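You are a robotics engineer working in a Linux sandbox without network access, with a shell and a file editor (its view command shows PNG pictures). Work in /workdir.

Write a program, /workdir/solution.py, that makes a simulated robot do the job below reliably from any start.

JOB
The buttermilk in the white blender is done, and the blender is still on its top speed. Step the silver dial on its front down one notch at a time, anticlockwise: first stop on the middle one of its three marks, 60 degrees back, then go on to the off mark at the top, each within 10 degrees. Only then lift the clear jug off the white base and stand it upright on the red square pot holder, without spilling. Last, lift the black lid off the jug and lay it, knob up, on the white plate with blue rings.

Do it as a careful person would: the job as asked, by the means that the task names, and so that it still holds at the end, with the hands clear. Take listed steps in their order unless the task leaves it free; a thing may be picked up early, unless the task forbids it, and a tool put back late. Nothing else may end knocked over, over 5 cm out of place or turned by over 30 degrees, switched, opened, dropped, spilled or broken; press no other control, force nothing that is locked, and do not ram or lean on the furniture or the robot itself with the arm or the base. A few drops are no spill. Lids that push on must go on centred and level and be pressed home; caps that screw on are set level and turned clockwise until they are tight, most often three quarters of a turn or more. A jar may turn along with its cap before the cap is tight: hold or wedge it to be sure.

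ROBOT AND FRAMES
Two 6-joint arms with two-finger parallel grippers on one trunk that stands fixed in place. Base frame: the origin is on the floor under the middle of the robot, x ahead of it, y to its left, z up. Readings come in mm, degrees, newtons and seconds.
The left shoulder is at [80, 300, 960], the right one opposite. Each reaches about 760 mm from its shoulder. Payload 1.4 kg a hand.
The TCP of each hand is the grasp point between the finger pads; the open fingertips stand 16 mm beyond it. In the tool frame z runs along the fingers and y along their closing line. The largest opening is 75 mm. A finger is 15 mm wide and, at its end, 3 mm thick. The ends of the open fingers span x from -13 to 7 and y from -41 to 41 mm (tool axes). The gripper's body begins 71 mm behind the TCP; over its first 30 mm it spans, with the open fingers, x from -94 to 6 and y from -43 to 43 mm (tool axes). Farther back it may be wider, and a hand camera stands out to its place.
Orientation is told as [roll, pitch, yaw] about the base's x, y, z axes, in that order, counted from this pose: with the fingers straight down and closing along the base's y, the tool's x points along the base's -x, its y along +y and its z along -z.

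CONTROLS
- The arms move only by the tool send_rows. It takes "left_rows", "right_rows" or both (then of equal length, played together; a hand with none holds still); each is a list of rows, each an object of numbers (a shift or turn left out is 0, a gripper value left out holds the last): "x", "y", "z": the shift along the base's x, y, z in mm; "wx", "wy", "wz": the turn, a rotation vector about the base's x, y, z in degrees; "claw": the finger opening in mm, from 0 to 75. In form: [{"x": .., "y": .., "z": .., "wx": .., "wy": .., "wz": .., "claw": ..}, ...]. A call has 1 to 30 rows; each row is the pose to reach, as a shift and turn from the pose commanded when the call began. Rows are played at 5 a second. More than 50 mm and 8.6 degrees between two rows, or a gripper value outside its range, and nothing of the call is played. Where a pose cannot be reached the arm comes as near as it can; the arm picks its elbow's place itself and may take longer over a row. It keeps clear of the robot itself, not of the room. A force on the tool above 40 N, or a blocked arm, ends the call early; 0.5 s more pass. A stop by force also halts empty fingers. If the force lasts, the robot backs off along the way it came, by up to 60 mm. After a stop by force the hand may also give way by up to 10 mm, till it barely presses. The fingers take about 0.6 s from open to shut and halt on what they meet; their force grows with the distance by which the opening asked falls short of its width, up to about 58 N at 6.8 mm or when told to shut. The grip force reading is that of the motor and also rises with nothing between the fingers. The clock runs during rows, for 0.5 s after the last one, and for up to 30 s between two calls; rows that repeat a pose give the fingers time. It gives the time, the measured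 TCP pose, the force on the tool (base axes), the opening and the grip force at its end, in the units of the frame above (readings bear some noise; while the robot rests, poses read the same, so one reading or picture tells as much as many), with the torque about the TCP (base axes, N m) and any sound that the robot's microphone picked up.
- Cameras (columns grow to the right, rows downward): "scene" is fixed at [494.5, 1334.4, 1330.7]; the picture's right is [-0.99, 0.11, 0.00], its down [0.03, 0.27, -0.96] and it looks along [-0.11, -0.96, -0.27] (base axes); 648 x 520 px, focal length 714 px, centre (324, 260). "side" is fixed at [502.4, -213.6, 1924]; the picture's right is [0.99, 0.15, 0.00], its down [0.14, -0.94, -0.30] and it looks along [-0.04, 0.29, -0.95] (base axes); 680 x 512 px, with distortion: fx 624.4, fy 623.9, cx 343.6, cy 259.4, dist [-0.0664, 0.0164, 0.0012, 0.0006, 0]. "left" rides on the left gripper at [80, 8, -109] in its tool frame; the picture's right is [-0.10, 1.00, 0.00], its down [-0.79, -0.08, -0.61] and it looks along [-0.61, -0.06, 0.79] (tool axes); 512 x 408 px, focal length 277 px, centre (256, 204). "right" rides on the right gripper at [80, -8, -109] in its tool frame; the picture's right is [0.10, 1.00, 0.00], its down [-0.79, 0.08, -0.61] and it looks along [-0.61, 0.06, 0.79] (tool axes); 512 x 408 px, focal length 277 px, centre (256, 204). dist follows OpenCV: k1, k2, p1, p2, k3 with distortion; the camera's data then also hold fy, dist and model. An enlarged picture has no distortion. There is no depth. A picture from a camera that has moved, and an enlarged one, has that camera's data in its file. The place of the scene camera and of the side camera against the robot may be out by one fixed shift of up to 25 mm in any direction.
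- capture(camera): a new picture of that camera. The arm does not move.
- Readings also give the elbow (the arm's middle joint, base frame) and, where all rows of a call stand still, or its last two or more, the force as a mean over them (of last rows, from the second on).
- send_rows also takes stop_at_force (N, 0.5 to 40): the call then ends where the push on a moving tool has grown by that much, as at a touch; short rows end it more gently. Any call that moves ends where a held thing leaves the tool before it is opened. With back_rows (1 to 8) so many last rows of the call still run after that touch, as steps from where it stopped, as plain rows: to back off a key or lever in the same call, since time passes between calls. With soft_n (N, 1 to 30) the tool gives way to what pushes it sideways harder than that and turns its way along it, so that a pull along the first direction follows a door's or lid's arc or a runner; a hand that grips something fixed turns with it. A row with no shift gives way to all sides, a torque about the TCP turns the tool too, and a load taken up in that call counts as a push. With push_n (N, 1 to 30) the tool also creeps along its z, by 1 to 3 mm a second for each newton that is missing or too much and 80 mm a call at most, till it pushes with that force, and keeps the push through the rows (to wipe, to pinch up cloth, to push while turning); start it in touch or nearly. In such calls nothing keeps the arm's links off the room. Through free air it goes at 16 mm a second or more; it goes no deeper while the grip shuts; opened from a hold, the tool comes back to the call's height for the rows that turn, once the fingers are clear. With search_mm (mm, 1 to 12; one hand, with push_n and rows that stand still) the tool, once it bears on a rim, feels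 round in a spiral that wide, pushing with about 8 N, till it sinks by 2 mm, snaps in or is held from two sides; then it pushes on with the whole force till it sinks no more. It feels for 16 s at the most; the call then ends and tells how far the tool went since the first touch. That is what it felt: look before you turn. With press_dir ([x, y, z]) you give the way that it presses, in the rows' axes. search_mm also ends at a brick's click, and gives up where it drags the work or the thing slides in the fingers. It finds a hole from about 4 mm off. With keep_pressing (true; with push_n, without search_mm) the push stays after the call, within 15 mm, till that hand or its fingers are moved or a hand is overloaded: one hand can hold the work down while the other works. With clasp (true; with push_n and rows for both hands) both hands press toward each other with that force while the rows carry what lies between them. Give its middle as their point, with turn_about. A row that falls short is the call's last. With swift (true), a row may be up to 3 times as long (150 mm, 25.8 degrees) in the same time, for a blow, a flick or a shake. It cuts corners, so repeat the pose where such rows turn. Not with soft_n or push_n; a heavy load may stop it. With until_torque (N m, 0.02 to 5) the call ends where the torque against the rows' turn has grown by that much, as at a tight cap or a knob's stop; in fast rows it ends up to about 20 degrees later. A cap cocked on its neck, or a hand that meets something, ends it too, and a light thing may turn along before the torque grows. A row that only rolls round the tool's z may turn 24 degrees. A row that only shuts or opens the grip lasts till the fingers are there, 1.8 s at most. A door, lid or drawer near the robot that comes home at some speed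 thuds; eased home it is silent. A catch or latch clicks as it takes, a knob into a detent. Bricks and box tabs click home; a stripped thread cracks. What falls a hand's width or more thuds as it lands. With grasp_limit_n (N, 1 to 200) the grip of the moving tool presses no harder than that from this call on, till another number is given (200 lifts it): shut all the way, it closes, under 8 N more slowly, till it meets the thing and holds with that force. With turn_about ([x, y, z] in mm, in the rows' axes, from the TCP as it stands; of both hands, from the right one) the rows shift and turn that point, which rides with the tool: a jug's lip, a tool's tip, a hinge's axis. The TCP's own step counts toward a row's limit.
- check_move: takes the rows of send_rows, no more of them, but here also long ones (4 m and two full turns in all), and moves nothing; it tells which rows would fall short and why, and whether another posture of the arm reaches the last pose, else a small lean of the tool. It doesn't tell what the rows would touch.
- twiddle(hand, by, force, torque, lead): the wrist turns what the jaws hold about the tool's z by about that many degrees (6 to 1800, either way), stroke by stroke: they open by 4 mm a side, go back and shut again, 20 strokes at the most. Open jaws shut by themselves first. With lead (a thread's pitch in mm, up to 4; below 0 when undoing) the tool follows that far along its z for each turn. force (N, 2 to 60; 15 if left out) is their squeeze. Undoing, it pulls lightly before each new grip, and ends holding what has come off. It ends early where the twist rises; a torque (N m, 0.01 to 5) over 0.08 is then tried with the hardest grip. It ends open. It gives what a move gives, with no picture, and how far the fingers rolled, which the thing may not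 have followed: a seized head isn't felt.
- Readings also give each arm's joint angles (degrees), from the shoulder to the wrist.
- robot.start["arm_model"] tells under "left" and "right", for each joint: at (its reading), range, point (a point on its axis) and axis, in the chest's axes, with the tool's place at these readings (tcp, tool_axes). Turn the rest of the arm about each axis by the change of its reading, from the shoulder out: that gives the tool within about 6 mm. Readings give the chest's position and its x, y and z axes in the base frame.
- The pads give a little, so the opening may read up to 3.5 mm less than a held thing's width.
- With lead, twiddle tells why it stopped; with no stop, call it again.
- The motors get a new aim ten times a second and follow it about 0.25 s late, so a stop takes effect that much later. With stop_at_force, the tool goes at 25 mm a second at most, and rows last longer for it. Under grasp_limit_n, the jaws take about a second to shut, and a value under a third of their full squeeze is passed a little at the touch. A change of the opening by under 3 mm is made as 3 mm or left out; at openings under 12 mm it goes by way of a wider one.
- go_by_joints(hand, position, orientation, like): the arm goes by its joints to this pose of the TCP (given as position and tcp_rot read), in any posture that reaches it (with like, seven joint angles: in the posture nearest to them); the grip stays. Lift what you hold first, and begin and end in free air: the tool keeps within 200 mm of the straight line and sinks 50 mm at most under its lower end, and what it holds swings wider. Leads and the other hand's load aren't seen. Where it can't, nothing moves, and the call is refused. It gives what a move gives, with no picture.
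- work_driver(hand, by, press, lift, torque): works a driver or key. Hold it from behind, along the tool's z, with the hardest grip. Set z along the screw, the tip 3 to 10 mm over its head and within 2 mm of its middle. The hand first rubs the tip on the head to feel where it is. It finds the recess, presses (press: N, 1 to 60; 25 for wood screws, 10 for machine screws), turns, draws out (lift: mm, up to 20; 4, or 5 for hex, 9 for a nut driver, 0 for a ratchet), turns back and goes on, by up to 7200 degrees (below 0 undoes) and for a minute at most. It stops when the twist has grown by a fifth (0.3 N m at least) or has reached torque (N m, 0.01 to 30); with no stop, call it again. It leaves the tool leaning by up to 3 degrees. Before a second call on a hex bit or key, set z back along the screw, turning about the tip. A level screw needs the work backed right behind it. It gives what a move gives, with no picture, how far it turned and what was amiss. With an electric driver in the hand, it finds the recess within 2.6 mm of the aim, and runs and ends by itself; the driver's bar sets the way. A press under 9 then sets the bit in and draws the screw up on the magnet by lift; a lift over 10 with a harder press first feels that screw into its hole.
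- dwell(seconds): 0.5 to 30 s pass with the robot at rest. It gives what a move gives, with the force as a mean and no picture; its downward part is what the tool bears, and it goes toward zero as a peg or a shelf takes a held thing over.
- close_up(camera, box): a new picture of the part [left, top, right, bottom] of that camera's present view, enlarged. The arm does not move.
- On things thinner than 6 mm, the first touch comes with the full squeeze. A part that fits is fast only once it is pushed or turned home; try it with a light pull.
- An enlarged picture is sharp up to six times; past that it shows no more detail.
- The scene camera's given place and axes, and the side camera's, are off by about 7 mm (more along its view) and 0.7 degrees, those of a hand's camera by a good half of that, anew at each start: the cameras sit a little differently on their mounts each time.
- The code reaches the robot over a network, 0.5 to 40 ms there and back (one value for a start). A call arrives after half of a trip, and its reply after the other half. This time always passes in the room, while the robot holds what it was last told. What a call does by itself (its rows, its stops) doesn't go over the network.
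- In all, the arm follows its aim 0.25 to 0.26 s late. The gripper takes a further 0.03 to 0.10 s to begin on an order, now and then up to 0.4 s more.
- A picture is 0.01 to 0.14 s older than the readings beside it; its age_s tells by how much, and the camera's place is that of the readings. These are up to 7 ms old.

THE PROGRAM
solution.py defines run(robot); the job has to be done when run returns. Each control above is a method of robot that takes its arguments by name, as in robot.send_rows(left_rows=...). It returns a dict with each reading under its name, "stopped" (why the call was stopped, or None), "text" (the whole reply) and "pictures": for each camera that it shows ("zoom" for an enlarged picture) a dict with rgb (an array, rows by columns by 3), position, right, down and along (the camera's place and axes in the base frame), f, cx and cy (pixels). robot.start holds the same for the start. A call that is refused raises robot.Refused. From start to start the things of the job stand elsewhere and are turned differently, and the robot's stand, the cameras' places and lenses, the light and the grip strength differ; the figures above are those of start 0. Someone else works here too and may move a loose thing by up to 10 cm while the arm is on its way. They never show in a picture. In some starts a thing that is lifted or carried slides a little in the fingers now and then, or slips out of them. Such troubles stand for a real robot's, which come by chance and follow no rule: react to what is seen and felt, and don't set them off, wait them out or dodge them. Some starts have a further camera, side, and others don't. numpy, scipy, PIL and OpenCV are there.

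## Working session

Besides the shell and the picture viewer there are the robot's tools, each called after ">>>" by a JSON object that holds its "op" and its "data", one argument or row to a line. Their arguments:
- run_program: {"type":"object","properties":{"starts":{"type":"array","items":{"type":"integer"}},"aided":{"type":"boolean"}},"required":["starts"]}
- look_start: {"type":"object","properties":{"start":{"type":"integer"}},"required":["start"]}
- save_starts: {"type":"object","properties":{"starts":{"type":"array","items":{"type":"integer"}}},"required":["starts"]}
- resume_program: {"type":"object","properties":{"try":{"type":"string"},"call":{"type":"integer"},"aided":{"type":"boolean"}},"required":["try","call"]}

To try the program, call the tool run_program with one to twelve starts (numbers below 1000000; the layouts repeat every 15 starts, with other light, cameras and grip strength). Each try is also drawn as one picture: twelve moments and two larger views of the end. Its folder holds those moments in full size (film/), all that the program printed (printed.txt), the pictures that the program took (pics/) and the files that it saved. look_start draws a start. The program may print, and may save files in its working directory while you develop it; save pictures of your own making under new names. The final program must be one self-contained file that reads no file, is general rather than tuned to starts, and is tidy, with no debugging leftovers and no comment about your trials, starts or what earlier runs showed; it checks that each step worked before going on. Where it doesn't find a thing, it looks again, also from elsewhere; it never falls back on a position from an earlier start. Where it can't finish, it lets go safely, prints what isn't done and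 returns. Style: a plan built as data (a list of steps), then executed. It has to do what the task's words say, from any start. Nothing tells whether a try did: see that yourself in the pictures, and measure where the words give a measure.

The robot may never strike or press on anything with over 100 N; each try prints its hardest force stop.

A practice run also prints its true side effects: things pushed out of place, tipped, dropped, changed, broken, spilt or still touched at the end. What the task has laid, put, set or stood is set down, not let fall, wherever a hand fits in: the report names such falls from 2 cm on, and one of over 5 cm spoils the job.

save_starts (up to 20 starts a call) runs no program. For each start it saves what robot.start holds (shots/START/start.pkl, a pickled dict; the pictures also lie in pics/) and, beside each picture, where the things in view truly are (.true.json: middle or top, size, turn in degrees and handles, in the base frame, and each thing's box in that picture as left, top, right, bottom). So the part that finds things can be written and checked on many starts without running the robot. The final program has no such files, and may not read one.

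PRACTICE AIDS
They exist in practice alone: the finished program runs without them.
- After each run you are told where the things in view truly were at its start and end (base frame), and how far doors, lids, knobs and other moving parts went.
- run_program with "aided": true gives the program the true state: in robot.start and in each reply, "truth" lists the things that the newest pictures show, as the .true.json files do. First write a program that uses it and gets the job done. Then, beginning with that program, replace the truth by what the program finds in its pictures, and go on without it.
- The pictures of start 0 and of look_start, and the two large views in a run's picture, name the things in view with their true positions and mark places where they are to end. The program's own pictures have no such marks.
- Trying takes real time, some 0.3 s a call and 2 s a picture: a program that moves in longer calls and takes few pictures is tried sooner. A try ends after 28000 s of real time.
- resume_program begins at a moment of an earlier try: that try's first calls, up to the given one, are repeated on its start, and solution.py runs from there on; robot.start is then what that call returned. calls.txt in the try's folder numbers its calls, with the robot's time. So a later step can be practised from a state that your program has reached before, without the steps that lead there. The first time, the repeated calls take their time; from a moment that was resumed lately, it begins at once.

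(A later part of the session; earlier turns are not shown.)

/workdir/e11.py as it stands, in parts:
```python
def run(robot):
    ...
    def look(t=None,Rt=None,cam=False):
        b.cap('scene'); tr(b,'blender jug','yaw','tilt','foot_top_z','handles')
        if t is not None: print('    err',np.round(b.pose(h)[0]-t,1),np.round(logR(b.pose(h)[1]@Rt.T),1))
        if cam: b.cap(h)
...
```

```bash
cd /workdir; d=$(ls -d runs/* | tail -1); cat $d/dbg.txt | sed 's/TRUTH blender jug//; s/foot_top_z/z/; s/ dp=.* F=/ F=/; s/ w=.*\]//; s/; the commanded.*//' | tr -d "'" | awk '/^\[/{printf "\n"}{printf "%s",$0}' | cut -c1-250
```

```text
[1] t=47.4 load right p=[ 680.3 -169.  1081.3] F=[3.7, 0.3, -4.0] T=[-0.34, 0.2, 0.05]    {yaw: -88.0, tilt: 0, z: [950.0, 1155.0], handles: [[674.0, -169.0, 1077.0]]}    err [ 0.3 -0.3  2.9] [ 0.4 -0.4 -0.1]
[4] t=48.3 load right p=[ 679.9 -168.9 1084.1] F=[-3.2, -0.7, -10.0] T=[-0.59, -0.1, 0.02]    {yaw: -88.0, tilt: 0, z: [950.0, 1155.0], handles: [[674.0, -169.0, 1077.0]]}    err [-0.1 -0.2  5.7] [ 0.7 -0.8 -0.2]
[6] t=49.1 lift right p=[ 680.7 -168.8 1086.3] F=[-4.3, -0.6, -10.9] T=[-0.86, -0.18, -0.04]    {yaw: -88.0, tilt: 1, z: [949.0, 1158.0], handles: [[674.0, -169.0, 1079.0]]}    err [ 0.7 -0.1 -7.1] [ 0.5  0.  -0.2]
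[8] t=50.0 lift right p=[ 682.3 -168.1 1097. ] F=[-9.5, -2.2, -14.5] T=[-0.83, -0.36, 0.04]    {yaw: -88.0, tilt: 3, z: [956.0, 1170.0], handles: [[676.0, -168.0, 1089.0]]}    err [  2.3   0.6 -21.4] [-0.1  2.  -0.1]
[11] t=50.8 same right p=[ 682.  -168.5 1097.7] F=[-1.8, -0.7, -12.7] T=[-0.83, -0.27, 0.01]    {yaw: -88.0, tilt: 3, z: [956.0, 1171.0], handles: [[676.0, -168.0, 1089.0]]}    err [  2.    0.2 -20.7] [-0.1  1.9 -0.2]
[13] t=51.7 carry right p=[ 654.8 -108.  1103.7] F=[14.6, 6.8, -6.0] T=[-0.96, -0.09, -0.1]    {yaw: -82.0, tilt: 3, z: [958.0, 1176.0], handles: [[648.0, -105.0, 1094.0]]}    err [  3.    5.3 -14.7] [-0.9  1.7  0.2]
[15] t=52.7 carry right p=[ 555.    80.7 1102.6] F=[6.7, 13.1, -7.5] T=[-0.94, -0.4, -0.1]    {yaw: -66.0, tilt: 3, z: [954.0, 1169.0], handles: [[543.0, 77.0, 1088.0]]}    err [-12.3  27.8 -15.8] [-0.7  1.6  4.2]
[18] t=53.7 down right p=[ 567.5   50.1 1042.4] F=[0.5, 0.7, -4.3] T=[-0.78, -0.39, -0.04]    {yaw: -71.0, tilt: 2, z: [897.0, 1109.0], handles: [[558.0, 43.0, 1030.0]]}    err [ 0.2 -2.8  2.4] [-0.5  0.4 -0.4]
[20] t=54.6 down right p=[566.9  50.8 975.3] F=[0.7, 0.9, -6.3] T=[-0.82, -0.47, 0.05]    {yaw: -73.0, tilt: 5, z: [822.0, 1044.0], handles: [[557.0, 43.0, 961.0]]}    err [-0.4 -2.1 -4.7] [-1.   0.8 -0.3]
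[23] t=55.4 z25 right p=[568.7  52.1 970.3] F=[-2.3, -3.4, -5.1] T=[-0.92, -0.4, -0.02]    {yaw: -73.0, tilt: 4, z: [820.0, 1038.0], handles: [[558.0, 44.0, 956.0]]}    err [ 1.4 -0.8  5.3] [-0.2 -0.2 -0.2]
[25] t=56.3 z15 right p=[568.5  52.1 957.9] F=[0.2, -0.3, -5.7] T=[-0.94, -0.36, -0.05]    {yaw: -73.0, tilt: 4, z: [808.0, 1026.0], handles: [[558.0, 44.0, 944.0]]}    err [ 1.2 -0.8  2.9] [-0.4  0.  -0.3]
[27] t=57.1 z5 right p=[569.1  52.9 956. ] F=[2.3, 1.5, -5.7] T=[-0.94, -0.26, -0.04]    {yaw: -73.0, tilt: 3, z: [808.0, 1023.0], handles: [[559.0, 45.0, 942.0]]}    err [ 1.8 -0.  11. ] [ 0.4 -0.9 -0.2]
[29] t=57.9 z-5 right p=[570.4  53.6 953.6] F=[-0.1, -0.8, -4.9] T=[-0.9, -0.24, -0.04]    {yaw: -73.0, tilt: 1, z: [810.0, 1019.0], handles: [[560.0, 46.0, 940.0]]}    err [ 3.1  0.7 18.6] [ 1.6 -1.9 -0.2]
[31] t=58.8 z-15 right p=[570.4  54.8 951.8] F=[-0.3, -0.9, -4.0] T=[-0.79, -0.19, 0.0]    {yaw: -73.0, tilt: 0, z: [811.0, 1017.0], handles: [[561.0, 47.0, 938.0]]}    err [ 3.1  1.9 26.8] [ 2.5 -2.5 -0.2]
[33] t=59.6 unload right p=[571.3  54.5 950.4] F=[1.1, 1.4, -7.7] T=[-0.06, -0.36, -0.06]    {yaw: -73.0, tilt: 2, z: [809.0, 1019.0], handles: [[562.0, 47.0, 938.0]]}    err [ 0.9 -0.3 -1.4] [ 1.6 -0.5 -0.5]
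[35] t=60.5 unload right p=[571.   54.  946.7] F=[0.9, 2.0, -1.0] T=[0.31, -0.16, -0.04]    {yaw: -73.0, tilt: 2, z: [808.0, 1019.0], handles: [[562.0, 46.0, 937.0]]}    err [ 0.6 -0.8 -5.1] [ 1.3 -0.  -0.5]
[38] t=61.9 open right p=[572.  52. 946.] F=[0.4, -0.9, -0.5] T=[0.1, -0.12, 0.09]    {yaw: -73.0, tilt: 1, z: [807.0, 1017.0], handles: [[560.0, 44.0, 935.0]]}
[40] t=63.8 back right p=[487.8  25.  944.2] F=[3.6, 4.0, -3.1] T=[-0.03, 0.14, 0.04]    {yaw: -73.0, tilt: 2, z: [806.0, 1018.0], handles: [[558.0, 42.0, 934.0]]}   TRUTH pot holder {centre: [524.0, 157.0, 806.0], yaw: 91.0}
```

```bash
cd /workdir; ls; cat lib.py; cat e11.py
```

```text
e1.py
e10.py
e11.py
e2.py
e3.py
e4.py
e5.py
e6.py
e7.py
e8.py
e9.py
lib.py
m1.py
m2.py
m3.py
m4.py
mk.sh
mont.py
ov.py
pics
runs
shots
solution.py
start0
summ.py
v
import numpy as np, cv2, pickle, time
from scipy.spatial.transform import Rotation as Rot
from scipy.optimize import least_squares
R0=np.diag([-1.,1.,-1.])
def rv(v): return Rot.from_rotvec(np.radians(np.asarray(v,float))).as_matrix()
def logR(R): return np.degrees(Rot.from_matrix(R).as_rotvec())
def rpy(a): return Rot.from_euler('xyz',a,degrees=True).as_matrix()@R0
def to_rpy(R): return Rot.from_matrix(R@R0.T).as_euler('xyz',degrees=True)
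def unit(v):
    v=np.asarray(v,float); return v/np.linalg.norm(v)
class Kin:
    def __init__(s,m,chest=(0,0,960)):
        s.at=np.array(m['at']); s.rng=np.array(m['range']); s.pt=np.array(m['point'])+chest; s.ax=np.array(m['axis'])
        s.tcp=np.array(m['tcp'])+chest
        U,_,V=np.linalg.svd(np.array(m['tool_axes']).T); s.R=U@V
        s.idx=[i for i in range(7) if np.linalg.norm(s.ax[i])>.5]
    def fk(s,q,full=False):
        R=np.eye(3); t=np.zeros(3); pts=[]; axs=[]
        for i in s.idx:
            pts.append(R@s.pt[i]+t); axs.append(R@s.ax[i])
            Ri=rv(unit(s.ax[i])*(q[i]-s.at[i]))
            t=t+R@(s.pt[i]-Ri@s.pt[i]); R=R@Ri
        if full: return R@s.tcp+t,R@s.R,np.array(pts),np.array(axs)
        return R@s.tcp+t,R@s.R
    def ik(s,p,R,q0=None):
        q=np.array(s.at if q0 is None else q0,float)
        for _ in range(60):
            pp,RR,pts,axs=s.fk(q,True)
            e=np.r_[p-pp,logR(R@RR.T)*3]
            if np.abs(e).max()<.02: break
            J=np.vstack([np.radians(np.cross(axs,pp-pts)).T,axs.T*3])
            dq=np.linalg.solve(J.T@J+.05*np.eye(6),J.T@e)
            dq*=min(1,20/np.abs(dq).max())
            q[s.idx]+=dq; q=np.clip(q,s.rng[:,0],s.rng[:,1])
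        return q,np.linalg.norm(e[:3]),np.linalg.norm(e[3:])/3
class Rob:
    def __init__(s,robot):
        s.r=robot; s.last=robot.start; s.log=[]
        s.cmd={h:s.pose(h) for h in('left','right')}
        s.n=0
    def pose(s,h): return np.array(s.last[h+'_position'],float),rpy(s.last[h+'_tcp_rot'])
    def call(s,name,tag='',**kw):
        r=getattr(s.r,name)(**kw); s.n+=1
        if 'left_position' in r or 'right_position' in r: s.last={**s.last,**r}
        s.log.append((name,tag,{k:v for k,v in kw.items()},{k:v for k,v in r.items()}))
        return r
    def save(s,f='log.pkl'):
        pickle.dump((dict(s.r.start),s.log),open(f,'wb'))
    def path(s,h,poses,claw=None,step=30,dstep=7,hold=0,tag='',**kw):
        p,R=s.cmd[h]; seq=[]
        for p1,R1 in poses:
            p1=np.array(p1,float); w=logR(R1@R.T)
            n=max(1,int(np.ceil(max(np.linalg.norm(p1-p)/step,np.linalg.norm(w)/dstep))))
            seq+=[(p+(p1-p)*k/n,rv(w*k/n)@R) for k in range(1,n+1)]
            p,R=p1,R1
        seq+=[seq[-1]]*hold
        while seq:
            part,seq=seq[:30],seq[30:]
            p0,Rc=s.cmd[h]; rows=[]
            for p,R in part:
                row=dict(zip(('x','y','z','wx','wy','wz'),map(float,np.r_[p-p0,logR(R@Rc.T)])))
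                if claw is not None: row['claw']=float(claw)
                rows.append(row)
            r=s.call('send_rows',tag,**{h+'_rows':rows},**kw)
            s.cmd[h]=part[-1]
            if r['stopped']:
                print('STOPPED',r['stopped']); s.cmd[h]=s.pose(h); break
        s.show(h,tag)
        return r
    def show(s,h,tag=''):
        p,R=s.pose(h); L=s.last
        print(f"[{s.n}] t={L['clock']} {tag} {h} p={p} dp={np.round(p-s.cmd[h][0],1)} dR={np.round(logR(R@s.cmd[h][1].T),1)} F={L[h+'_wrist_force']} T={L[h+'_ft_torque']} w={L[h+'_grip_width']} g={L[h+'_finger_force']} q={L[h+'_joint angles']}", *[l for l in L['text'].split('\n') if 'sound' in l.lower() or 'hear' in l.lower()])
    def go(s,h,p,R,**kw): return s.path(h,[(p,R)],**kw)
    def grip(s,h,claw,**kw): return s.path(h,[s.cmd[h]],claw=claw,**kw)
    def cap(s,c,tag=''):
        r=s.call('capture',tag,camera=c); return r['pictures'][c]
    def zoom(s,c,box,tag=''):
        r=s.call('close_up',tag,camera=c,box=[int(b) for b in box]); return r['pictures']['zoom']
    def thing(s,name):
        for r in [l[3] for l in s.log[::-1]]+[s.r.start]:
            tr=r.get('truth')
            if tr:
                for t in (tr['things'] if isinstance(tr,dict) else tr):
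                    if t['name']==name: return t
def proj(c,P):
    d=np.asarray(P,float)-c['position']; z=d@c['along']
    x=d@c['right']/z; y=d@c['down']/z
    if 'dist' in c and c['dist'] is not None:
        k1,k2,p1,p2,k3=c['dist']; r2=x*x+y*y; k=1+k1*r2+k2*r2**2+k3*r2**3
        x,y=x*k+2*p1*x*y+p2*(r2+2*x*x),y*k+p1*(r2+2*y*y)+2*p2*x*y
    return np.stack([c['f']*x+c['cx'],c.get('fy',c['f'])*y+c['cy']],-1)
def boxat(c,P,r):
    u,v=proj(c,P); H,W=c['rgb'].shape[:2]
    u=np.clip(u,r*W/H,W-r*W/H); v=np.clip(v,r,H-r)
    return [u-r*W/H,v-r,u+r*W/H,v+r]
def settle(b,h,p,R,n=2,tag='',gain=.8):
    p=np.array(p,float)
    for _ in range(n):
        pm,Rm=b.pose(h); e=p-pm; w=logR(R@Rm.T)
        if np.linalg.norm(e)<1.5 and np.linalg.norm(w)<.7: break
        pc,Rc=b.cmd[h]
        b.go(h,pc+gain*e,rv(gain*w)@Rc,tag=tag+' settle')
        print('    err',np.round(b.pose(h)[0]-p,1),np.round(logR(b.pose(h)[1]@R.T),1))
def tr(b,name,*keys):
    t=b.thing(name); print('   TRUTH',name,{k:t.get(k) for k in keys})
_out=[]
def print(*a):
    open('dbg.txt','a').write(' '.join(map(str,a))+'\n')
KP=np.array([80,80,80,10,10,10.])
def loaded(K,p,R,com,W,q0=None):
    """command pose that holds the TCP at p,R with weight W at com (tool frame)"""
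    q,e1,e2=K.ik(p,R,q0); pp,RR,pts,axs=K.fk(q,True)
    tau=np.cross(axs,pp+RR@com-pts)@np.array([0,0,-W])/1000
    qc=q.copy(); qc[K.idx]-=np.degrees(tau/KP)
    return K.fk(qc)
def joints(b,h,e,tag=''):
    r=b.call('go_by_joints',tag,hand=h,position=[float(x) for x in e[0]],orientation=[float(x) for x in to_rpy(e[1])],like=[float(x) for x in b.last[h+'_joint angles']])
    if r['stopped']: print('STOPPED',r['stopped'])
    b.cmd[h]=b.pose(h) if r['stopped'] else e
    b.show(h,tag); return r
def run(robot):
    b=Rob(robot); h='right'; K=Kin(robot.start['arm_model'][h])
    p,R=b.pose(h); com=R.T@np.array([-8,100,-40.]); W=9
    def look(t=None,Rt=None,cam=False):
        b.cap('scene'); tr(b,'blender jug','yaw','tilt','foot_top_z','handles')
        if t is not None: print('    err',np.round(b.pose(h)[0]-t,1),np.round(logR(b.pose(h)[1]@Rt.T),1))
        if cam: b.cap(h)
    def go(P,Q,w,tag,cam=False):
        joints(b,h,loaded(K,P,Q,com,w),tag); look(P,Q,cam)
    go(p,R,4,'load',True); go(p,R,8,'load'); go(p+[0,0,15],R,9,'lift'); go(p+[0,0,40],R,9,'lift',True)
    go(p+[0,0,40],R,9,'same')
    pot=np.array([521,151,812.]); Z=rv([0,0,20]); R2=Z@R; G=pot+Z@np.array([10,-108,128.])
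    up=p+[0,0,40]; G1=np.r_[G[:2],up[2]]
    go(up+(G1-up)*.25,rv([0,0,5])@R,W,'carry')
    go(G1,R2,W,'carry',True)
    go(G+[0,0,100],R2,W,'down')
    go(G+[0,0,40],R2,W,'down',True)
    for z in (25,15,5,-5,-15):
        go(G+[0,0,z],R2,W,f'z{z}')
    pm,Rm=b.pose(h)
    go(pm,R2,4.5,'unload'); go(pm,R2,0,'unload',True)
    b.grip(h,46,tag='open'); look()
    b.go(h,b.cmd[h][0]-R2[:,2]*90,b.cmd[h][1],step=15,tag='back'); look(cam=True)
    tr(b,'pot holder','centre','yaw')
    b.save()
```

```bash
cd /workdir; ls runs; tail -30 runs/012_start10/calls.txt; cat runs/012_start10/printed.txt | tail -30; cat summ.py mont.py ov.py
```

```text
002_start10
003_start10
004_start10
005_start10
006_start10
007_start10
008_start10
009_start10
010_start10
011_start10
012_start10
78 51.7 s go_by_joints
79 51.7 s capture
80 52.7 s go_by_joints
81 52.7 s capture
82 52.8 s capture
83 53.7 s go_by_joints
84 53.7 s capture
85 54.6 s go_by_joints
86 54.6 s capture
87 54.6 s capture
88 55.4 s go_by_joints
89 55.5 s capture
90 56.3 s go_by_joints
91 56.3 s capture
92 57.1 s go_by_joints
93 57.1 s capture
94 57.9 s go_by_joints
95 58.0 s capture
96 58.8 s go_by_joints
97 58.8 s capture
98 59.6 s go_by_joints
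99 59.7 s capture
100 60.5 s go_by_joints
101 60.5 s capture
102 60.6 s capture
103 61.9 s send_rows
104 62.0 s capture
105 63.8 s send_rows
106 63.8 s capture
107 63.8 s capture
import pickle,json,numpy as np,glob,sys
for i in map(int,sys.argv[1:]):
    s=pickle.load(open(f'shots/{i}/start.pkl','rb'))
    th={}
    for f in glob.glob(f'shots/{i}/pics/*.true.json'):
        for t in json.load(open(f))['things']: th.setdefault(t['name'],t)
    print('==',i,list(s['pictures']),'scene',s['pictures']['scene']['position'],s['pictures']['scene']['along'],s['pictures']['scene']['f'], s['pictures'].get('side',{}).get('position'), s['chest position'],s['left_position'],s['right_position'])
    for n in ['mixer grinder speed dial','blender jug','blender lid','pot holder','dinner plate']:
        t=th.get(n)
        print('   ',n,{k:v for k,v in t.items() if k not in('name','box','moves','shut_open','tilt')} if t else None)
    print('   ',[ (n,t['centre']) for n,t in th.items() if n not in ['mixer grinder speed dial','blender jug','blender lid','pot holder','dinner plate']])
import sys,cv2,numpy as np,os
def mont(files,cols,out,scale=1.0,label=True):
    ims=[]
    for f in files:
        im=cv2.imread(f) if isinstance(f,str) else f
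        if im is None: im=np.zeros((10,10,3),np.uint8)
        im=cv2.resize(im,None,fx=scale,fy=scale,interpolation=cv2.INTER_AREA if scale<1 else cv2.INTER_CUBIC)
        if label and isinstance(f,str): cv2.putText(im,f[-32:],(3,14),0,0.45,(0,255,255),1)
        ims.append(im)
    h=max(i.shape[0] for i in ims);w=max(i.shape[1] for i in ims)
    rows=(len(ims)+cols-1)//cols
    M=np.zeros((rows*h,cols*w,3),np.uint8)
    for k,i in enumerate(ims): M[k//cols*h:k//cols*h+i.shape[0],k%cols*w:k%cols*w+i.shape[1]]=i
    cv2.imwrite(out,M)
if __name__=='__main__':
    mont(sys.argv[4:],int(sys.argv[2]),sys.argv[1],float(sys.argv[3]))
from lib import *
from builtins import print
from mont import mont
def ring(c,r,z,n=60):
    a=np.linspace(0,2*np.pi,n); return np.c_[c[0]+r*np.cos(a),c[1]+r*np.sin(a),np.full(n,z)]
def model(B):
    a=np.linspace(0,2*np.pi,40); ax=unit([1,0,-.06]); up=np.cross(ax,[0,1,0]); P=np.array([B[0]-83,B[1],884])
    circ=lambda r,d:P-ax*d+r*(np.outer(np.cos(a),[0,1,0])+np.outer(np.sin(a),up))
    return [circ(40,0),circ(18,15),ring(B,53,950),ring(B,53,982),ring(B,72,1155),ring(B,72,1168),ring(B,25,1182),ring(B,84,800),
      np.array([[B[0],B[1]-108,1030],[B[0],B[1]-108,1125]])]
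def draw(c,curves,s=1.5):
    im=cv2.resize(c['rgb'][:,:,::-1],None,fx=s,fy=s,interpolation=cv2.INTER_CUBIC)
    for P in curves:
        if ((P-c['position'])@c['along']).min()<5: continue
        cv2.polylines(im,[np.int32((proj(c,P)+.5)*s*16-8)],False,(0,255,255),1,cv2.LINE_AA,4)
    return im
if __name__=='__main__':
    st,log=pickle.load(open('runs/002_start10/log.pkl','rb'))
    ims=[draw(l[3]['pictures']['right'],model([670,-60]),1.25) for l in log if l[0]=='capture']
    mont(ims,3,'v/a.png')
```

```bash
cd /workdir; ls runs/012_start10 runs/012_start10/film; python3 summ.py 0 10 | cut -c1-600; python3 mont.py v/a.png 2 1.0 shots/10/pics/000_scene.png shots/10/pics/000_side.png shots/10/pics/000_left.png shots/10/pics/000_right.png
```

```text
runs/012_start10:
calls.txt
dbg.txt
film
film.png
log.pkl
pics
printed.txt
solution.py

runs/012_start10/film:
00_46s.png
01_48s.png
02_49s.png
03_51s.png
04_53s.png
05_55s.png
06_55s.png
07_57s.png
08_59s.png
09_61s.png
10_62s.png
11_64s.png
== 0 ['scene', 'right', 'left', 'side'] scene [ 494.5 1334.4 1330.7] [-0.1052 -0.9578 -0.2675] 714.3 [ 502.4 -213.6 1924. ] [0.1, -0.0, 960.0] [397.1, 299.9, 886.6] [398.9, -303.1, 885.4]
    mixer grinder speed dial {'centre': [577.0, -60.0, 885.0], 'handles': [[578.0, -60.0, 885.0]], 'axis': [1.0, 0.0, -0.06], 'pivot': [589.0, -60.0, 884.0], 'now': 120.0}
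    blender jug {'centre': [670.0, -85.0, 1053.0], 'size': [190.0, 136.0, 205.0], 'yaw': -90.0, 'foot_top_z': [950.0, 1155.0], 'handles': [[670.0, -168.0, 1077.0]]}
    blender lid {'centre': [670.0, -60.0, 1162.0], 'size': [148.0, 144.0, 39.0], 'yaw': -90.0, 'foot_top_z': [1143.0, 1182.0], 'handles': [[670.0, -60.0, 1176.0]]}
    pot holder {'centre': [480.0, 100.0, 806.0], 'size': [142.0, 161.0, 12.0], 'yaw': -90.0, 'foot_top_z': [800.0, 812.0]}
    dinner plate {'centre': [320.0, 349.0, 812.0], 'size': [260.0, 260.0, 24.0], 'yaw': -87.0, 'foot_top_z': [800.0, 824.0]}
    [('tongs', [515.0, 425.0, 815.0]), ('chilli', [450.0, -100.0, 810.0]), ('cinnamon jar', [685.0, 305.0, 923.0]), ('oil spoon', [565.0, 500.0, 807.0]), ('lid', [685.0, 305.0, 957.0]), ('dish cloth', [303.0, -3.0, 801.0]), ('paprika jar', [690.0, 305.0, 1045.0]), ('oil jar', [722.0, 437.0, 874.0])]
== 10 ['scene', 'right', 'left', 'side'] scene [ 711.7 -760.6 1212.3] [-0.182   0.9719 -0.149 ] 714.3 [ 505.8 -131.4 1961. ] [0.0, -0.0, 960.1] [398.0, 299.2, 886.4] [398.9, -298.2, 885.4]
    mixer grinder speed dial {'centre': [577.0, -60.0, 885.0], 'handles': [[578.0, -60.0, 885.0]], 'axis': [1.0, 0.0, -0.06], 'pivot': [589.0, -60.0, 884.0], 'now': 120.0}
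    blender jug {'centre': [670.0, -85.0, 1053.0], 'size': [190.0, 136.0, 205.0], 'yaw': -90.0, 'foot_top_z': [950.0, 1155.0], 'handles': [[670.0, -168.0, 1077.0]]}
    blender lid {'centre': [670.0, -60.0, 1162.0], 'size': [148.0, 144.0, 39.0], 'yaw': -90.0, 'foot_top_z': [1143.0, 1182.0], 'handles': [[670.0, -60.0, 1176.0]]}
    pot holder {'centre': [521.0, 151.0, 806.0], 'size': [142.0, 161.0, 12.0], 'yaw': 91.0, 'foot_top_z': [800.0, 812.0]}
    dinner plate {'centre': [319.0, 403.0, 812.0], 'size': [260.0, 260.0, 24.0], 'yaw': -177.0, 'foot_top_z': [800.0, 824.0]}
    [('tongs', [515.0, 425.0, 815.0]), ('chilli', [450.0, -100.0, 810.0]), ('oil spoon', [565.0, 500.0, 807.0]), ('dish cloth', [303.0, -3.0, 801.0]), ('lid', [722.0, 437.0, 940.0]), ('wooden spatula', [687.0, 506.0, 869.0]), ('mixer grinder', [670.0, -60.0, 875.0]), ('kitchen scale tare button', [694.0, 90.0, 819.0]), ('steel oil bowl', [688.0, 534.0, 831.0])]
```

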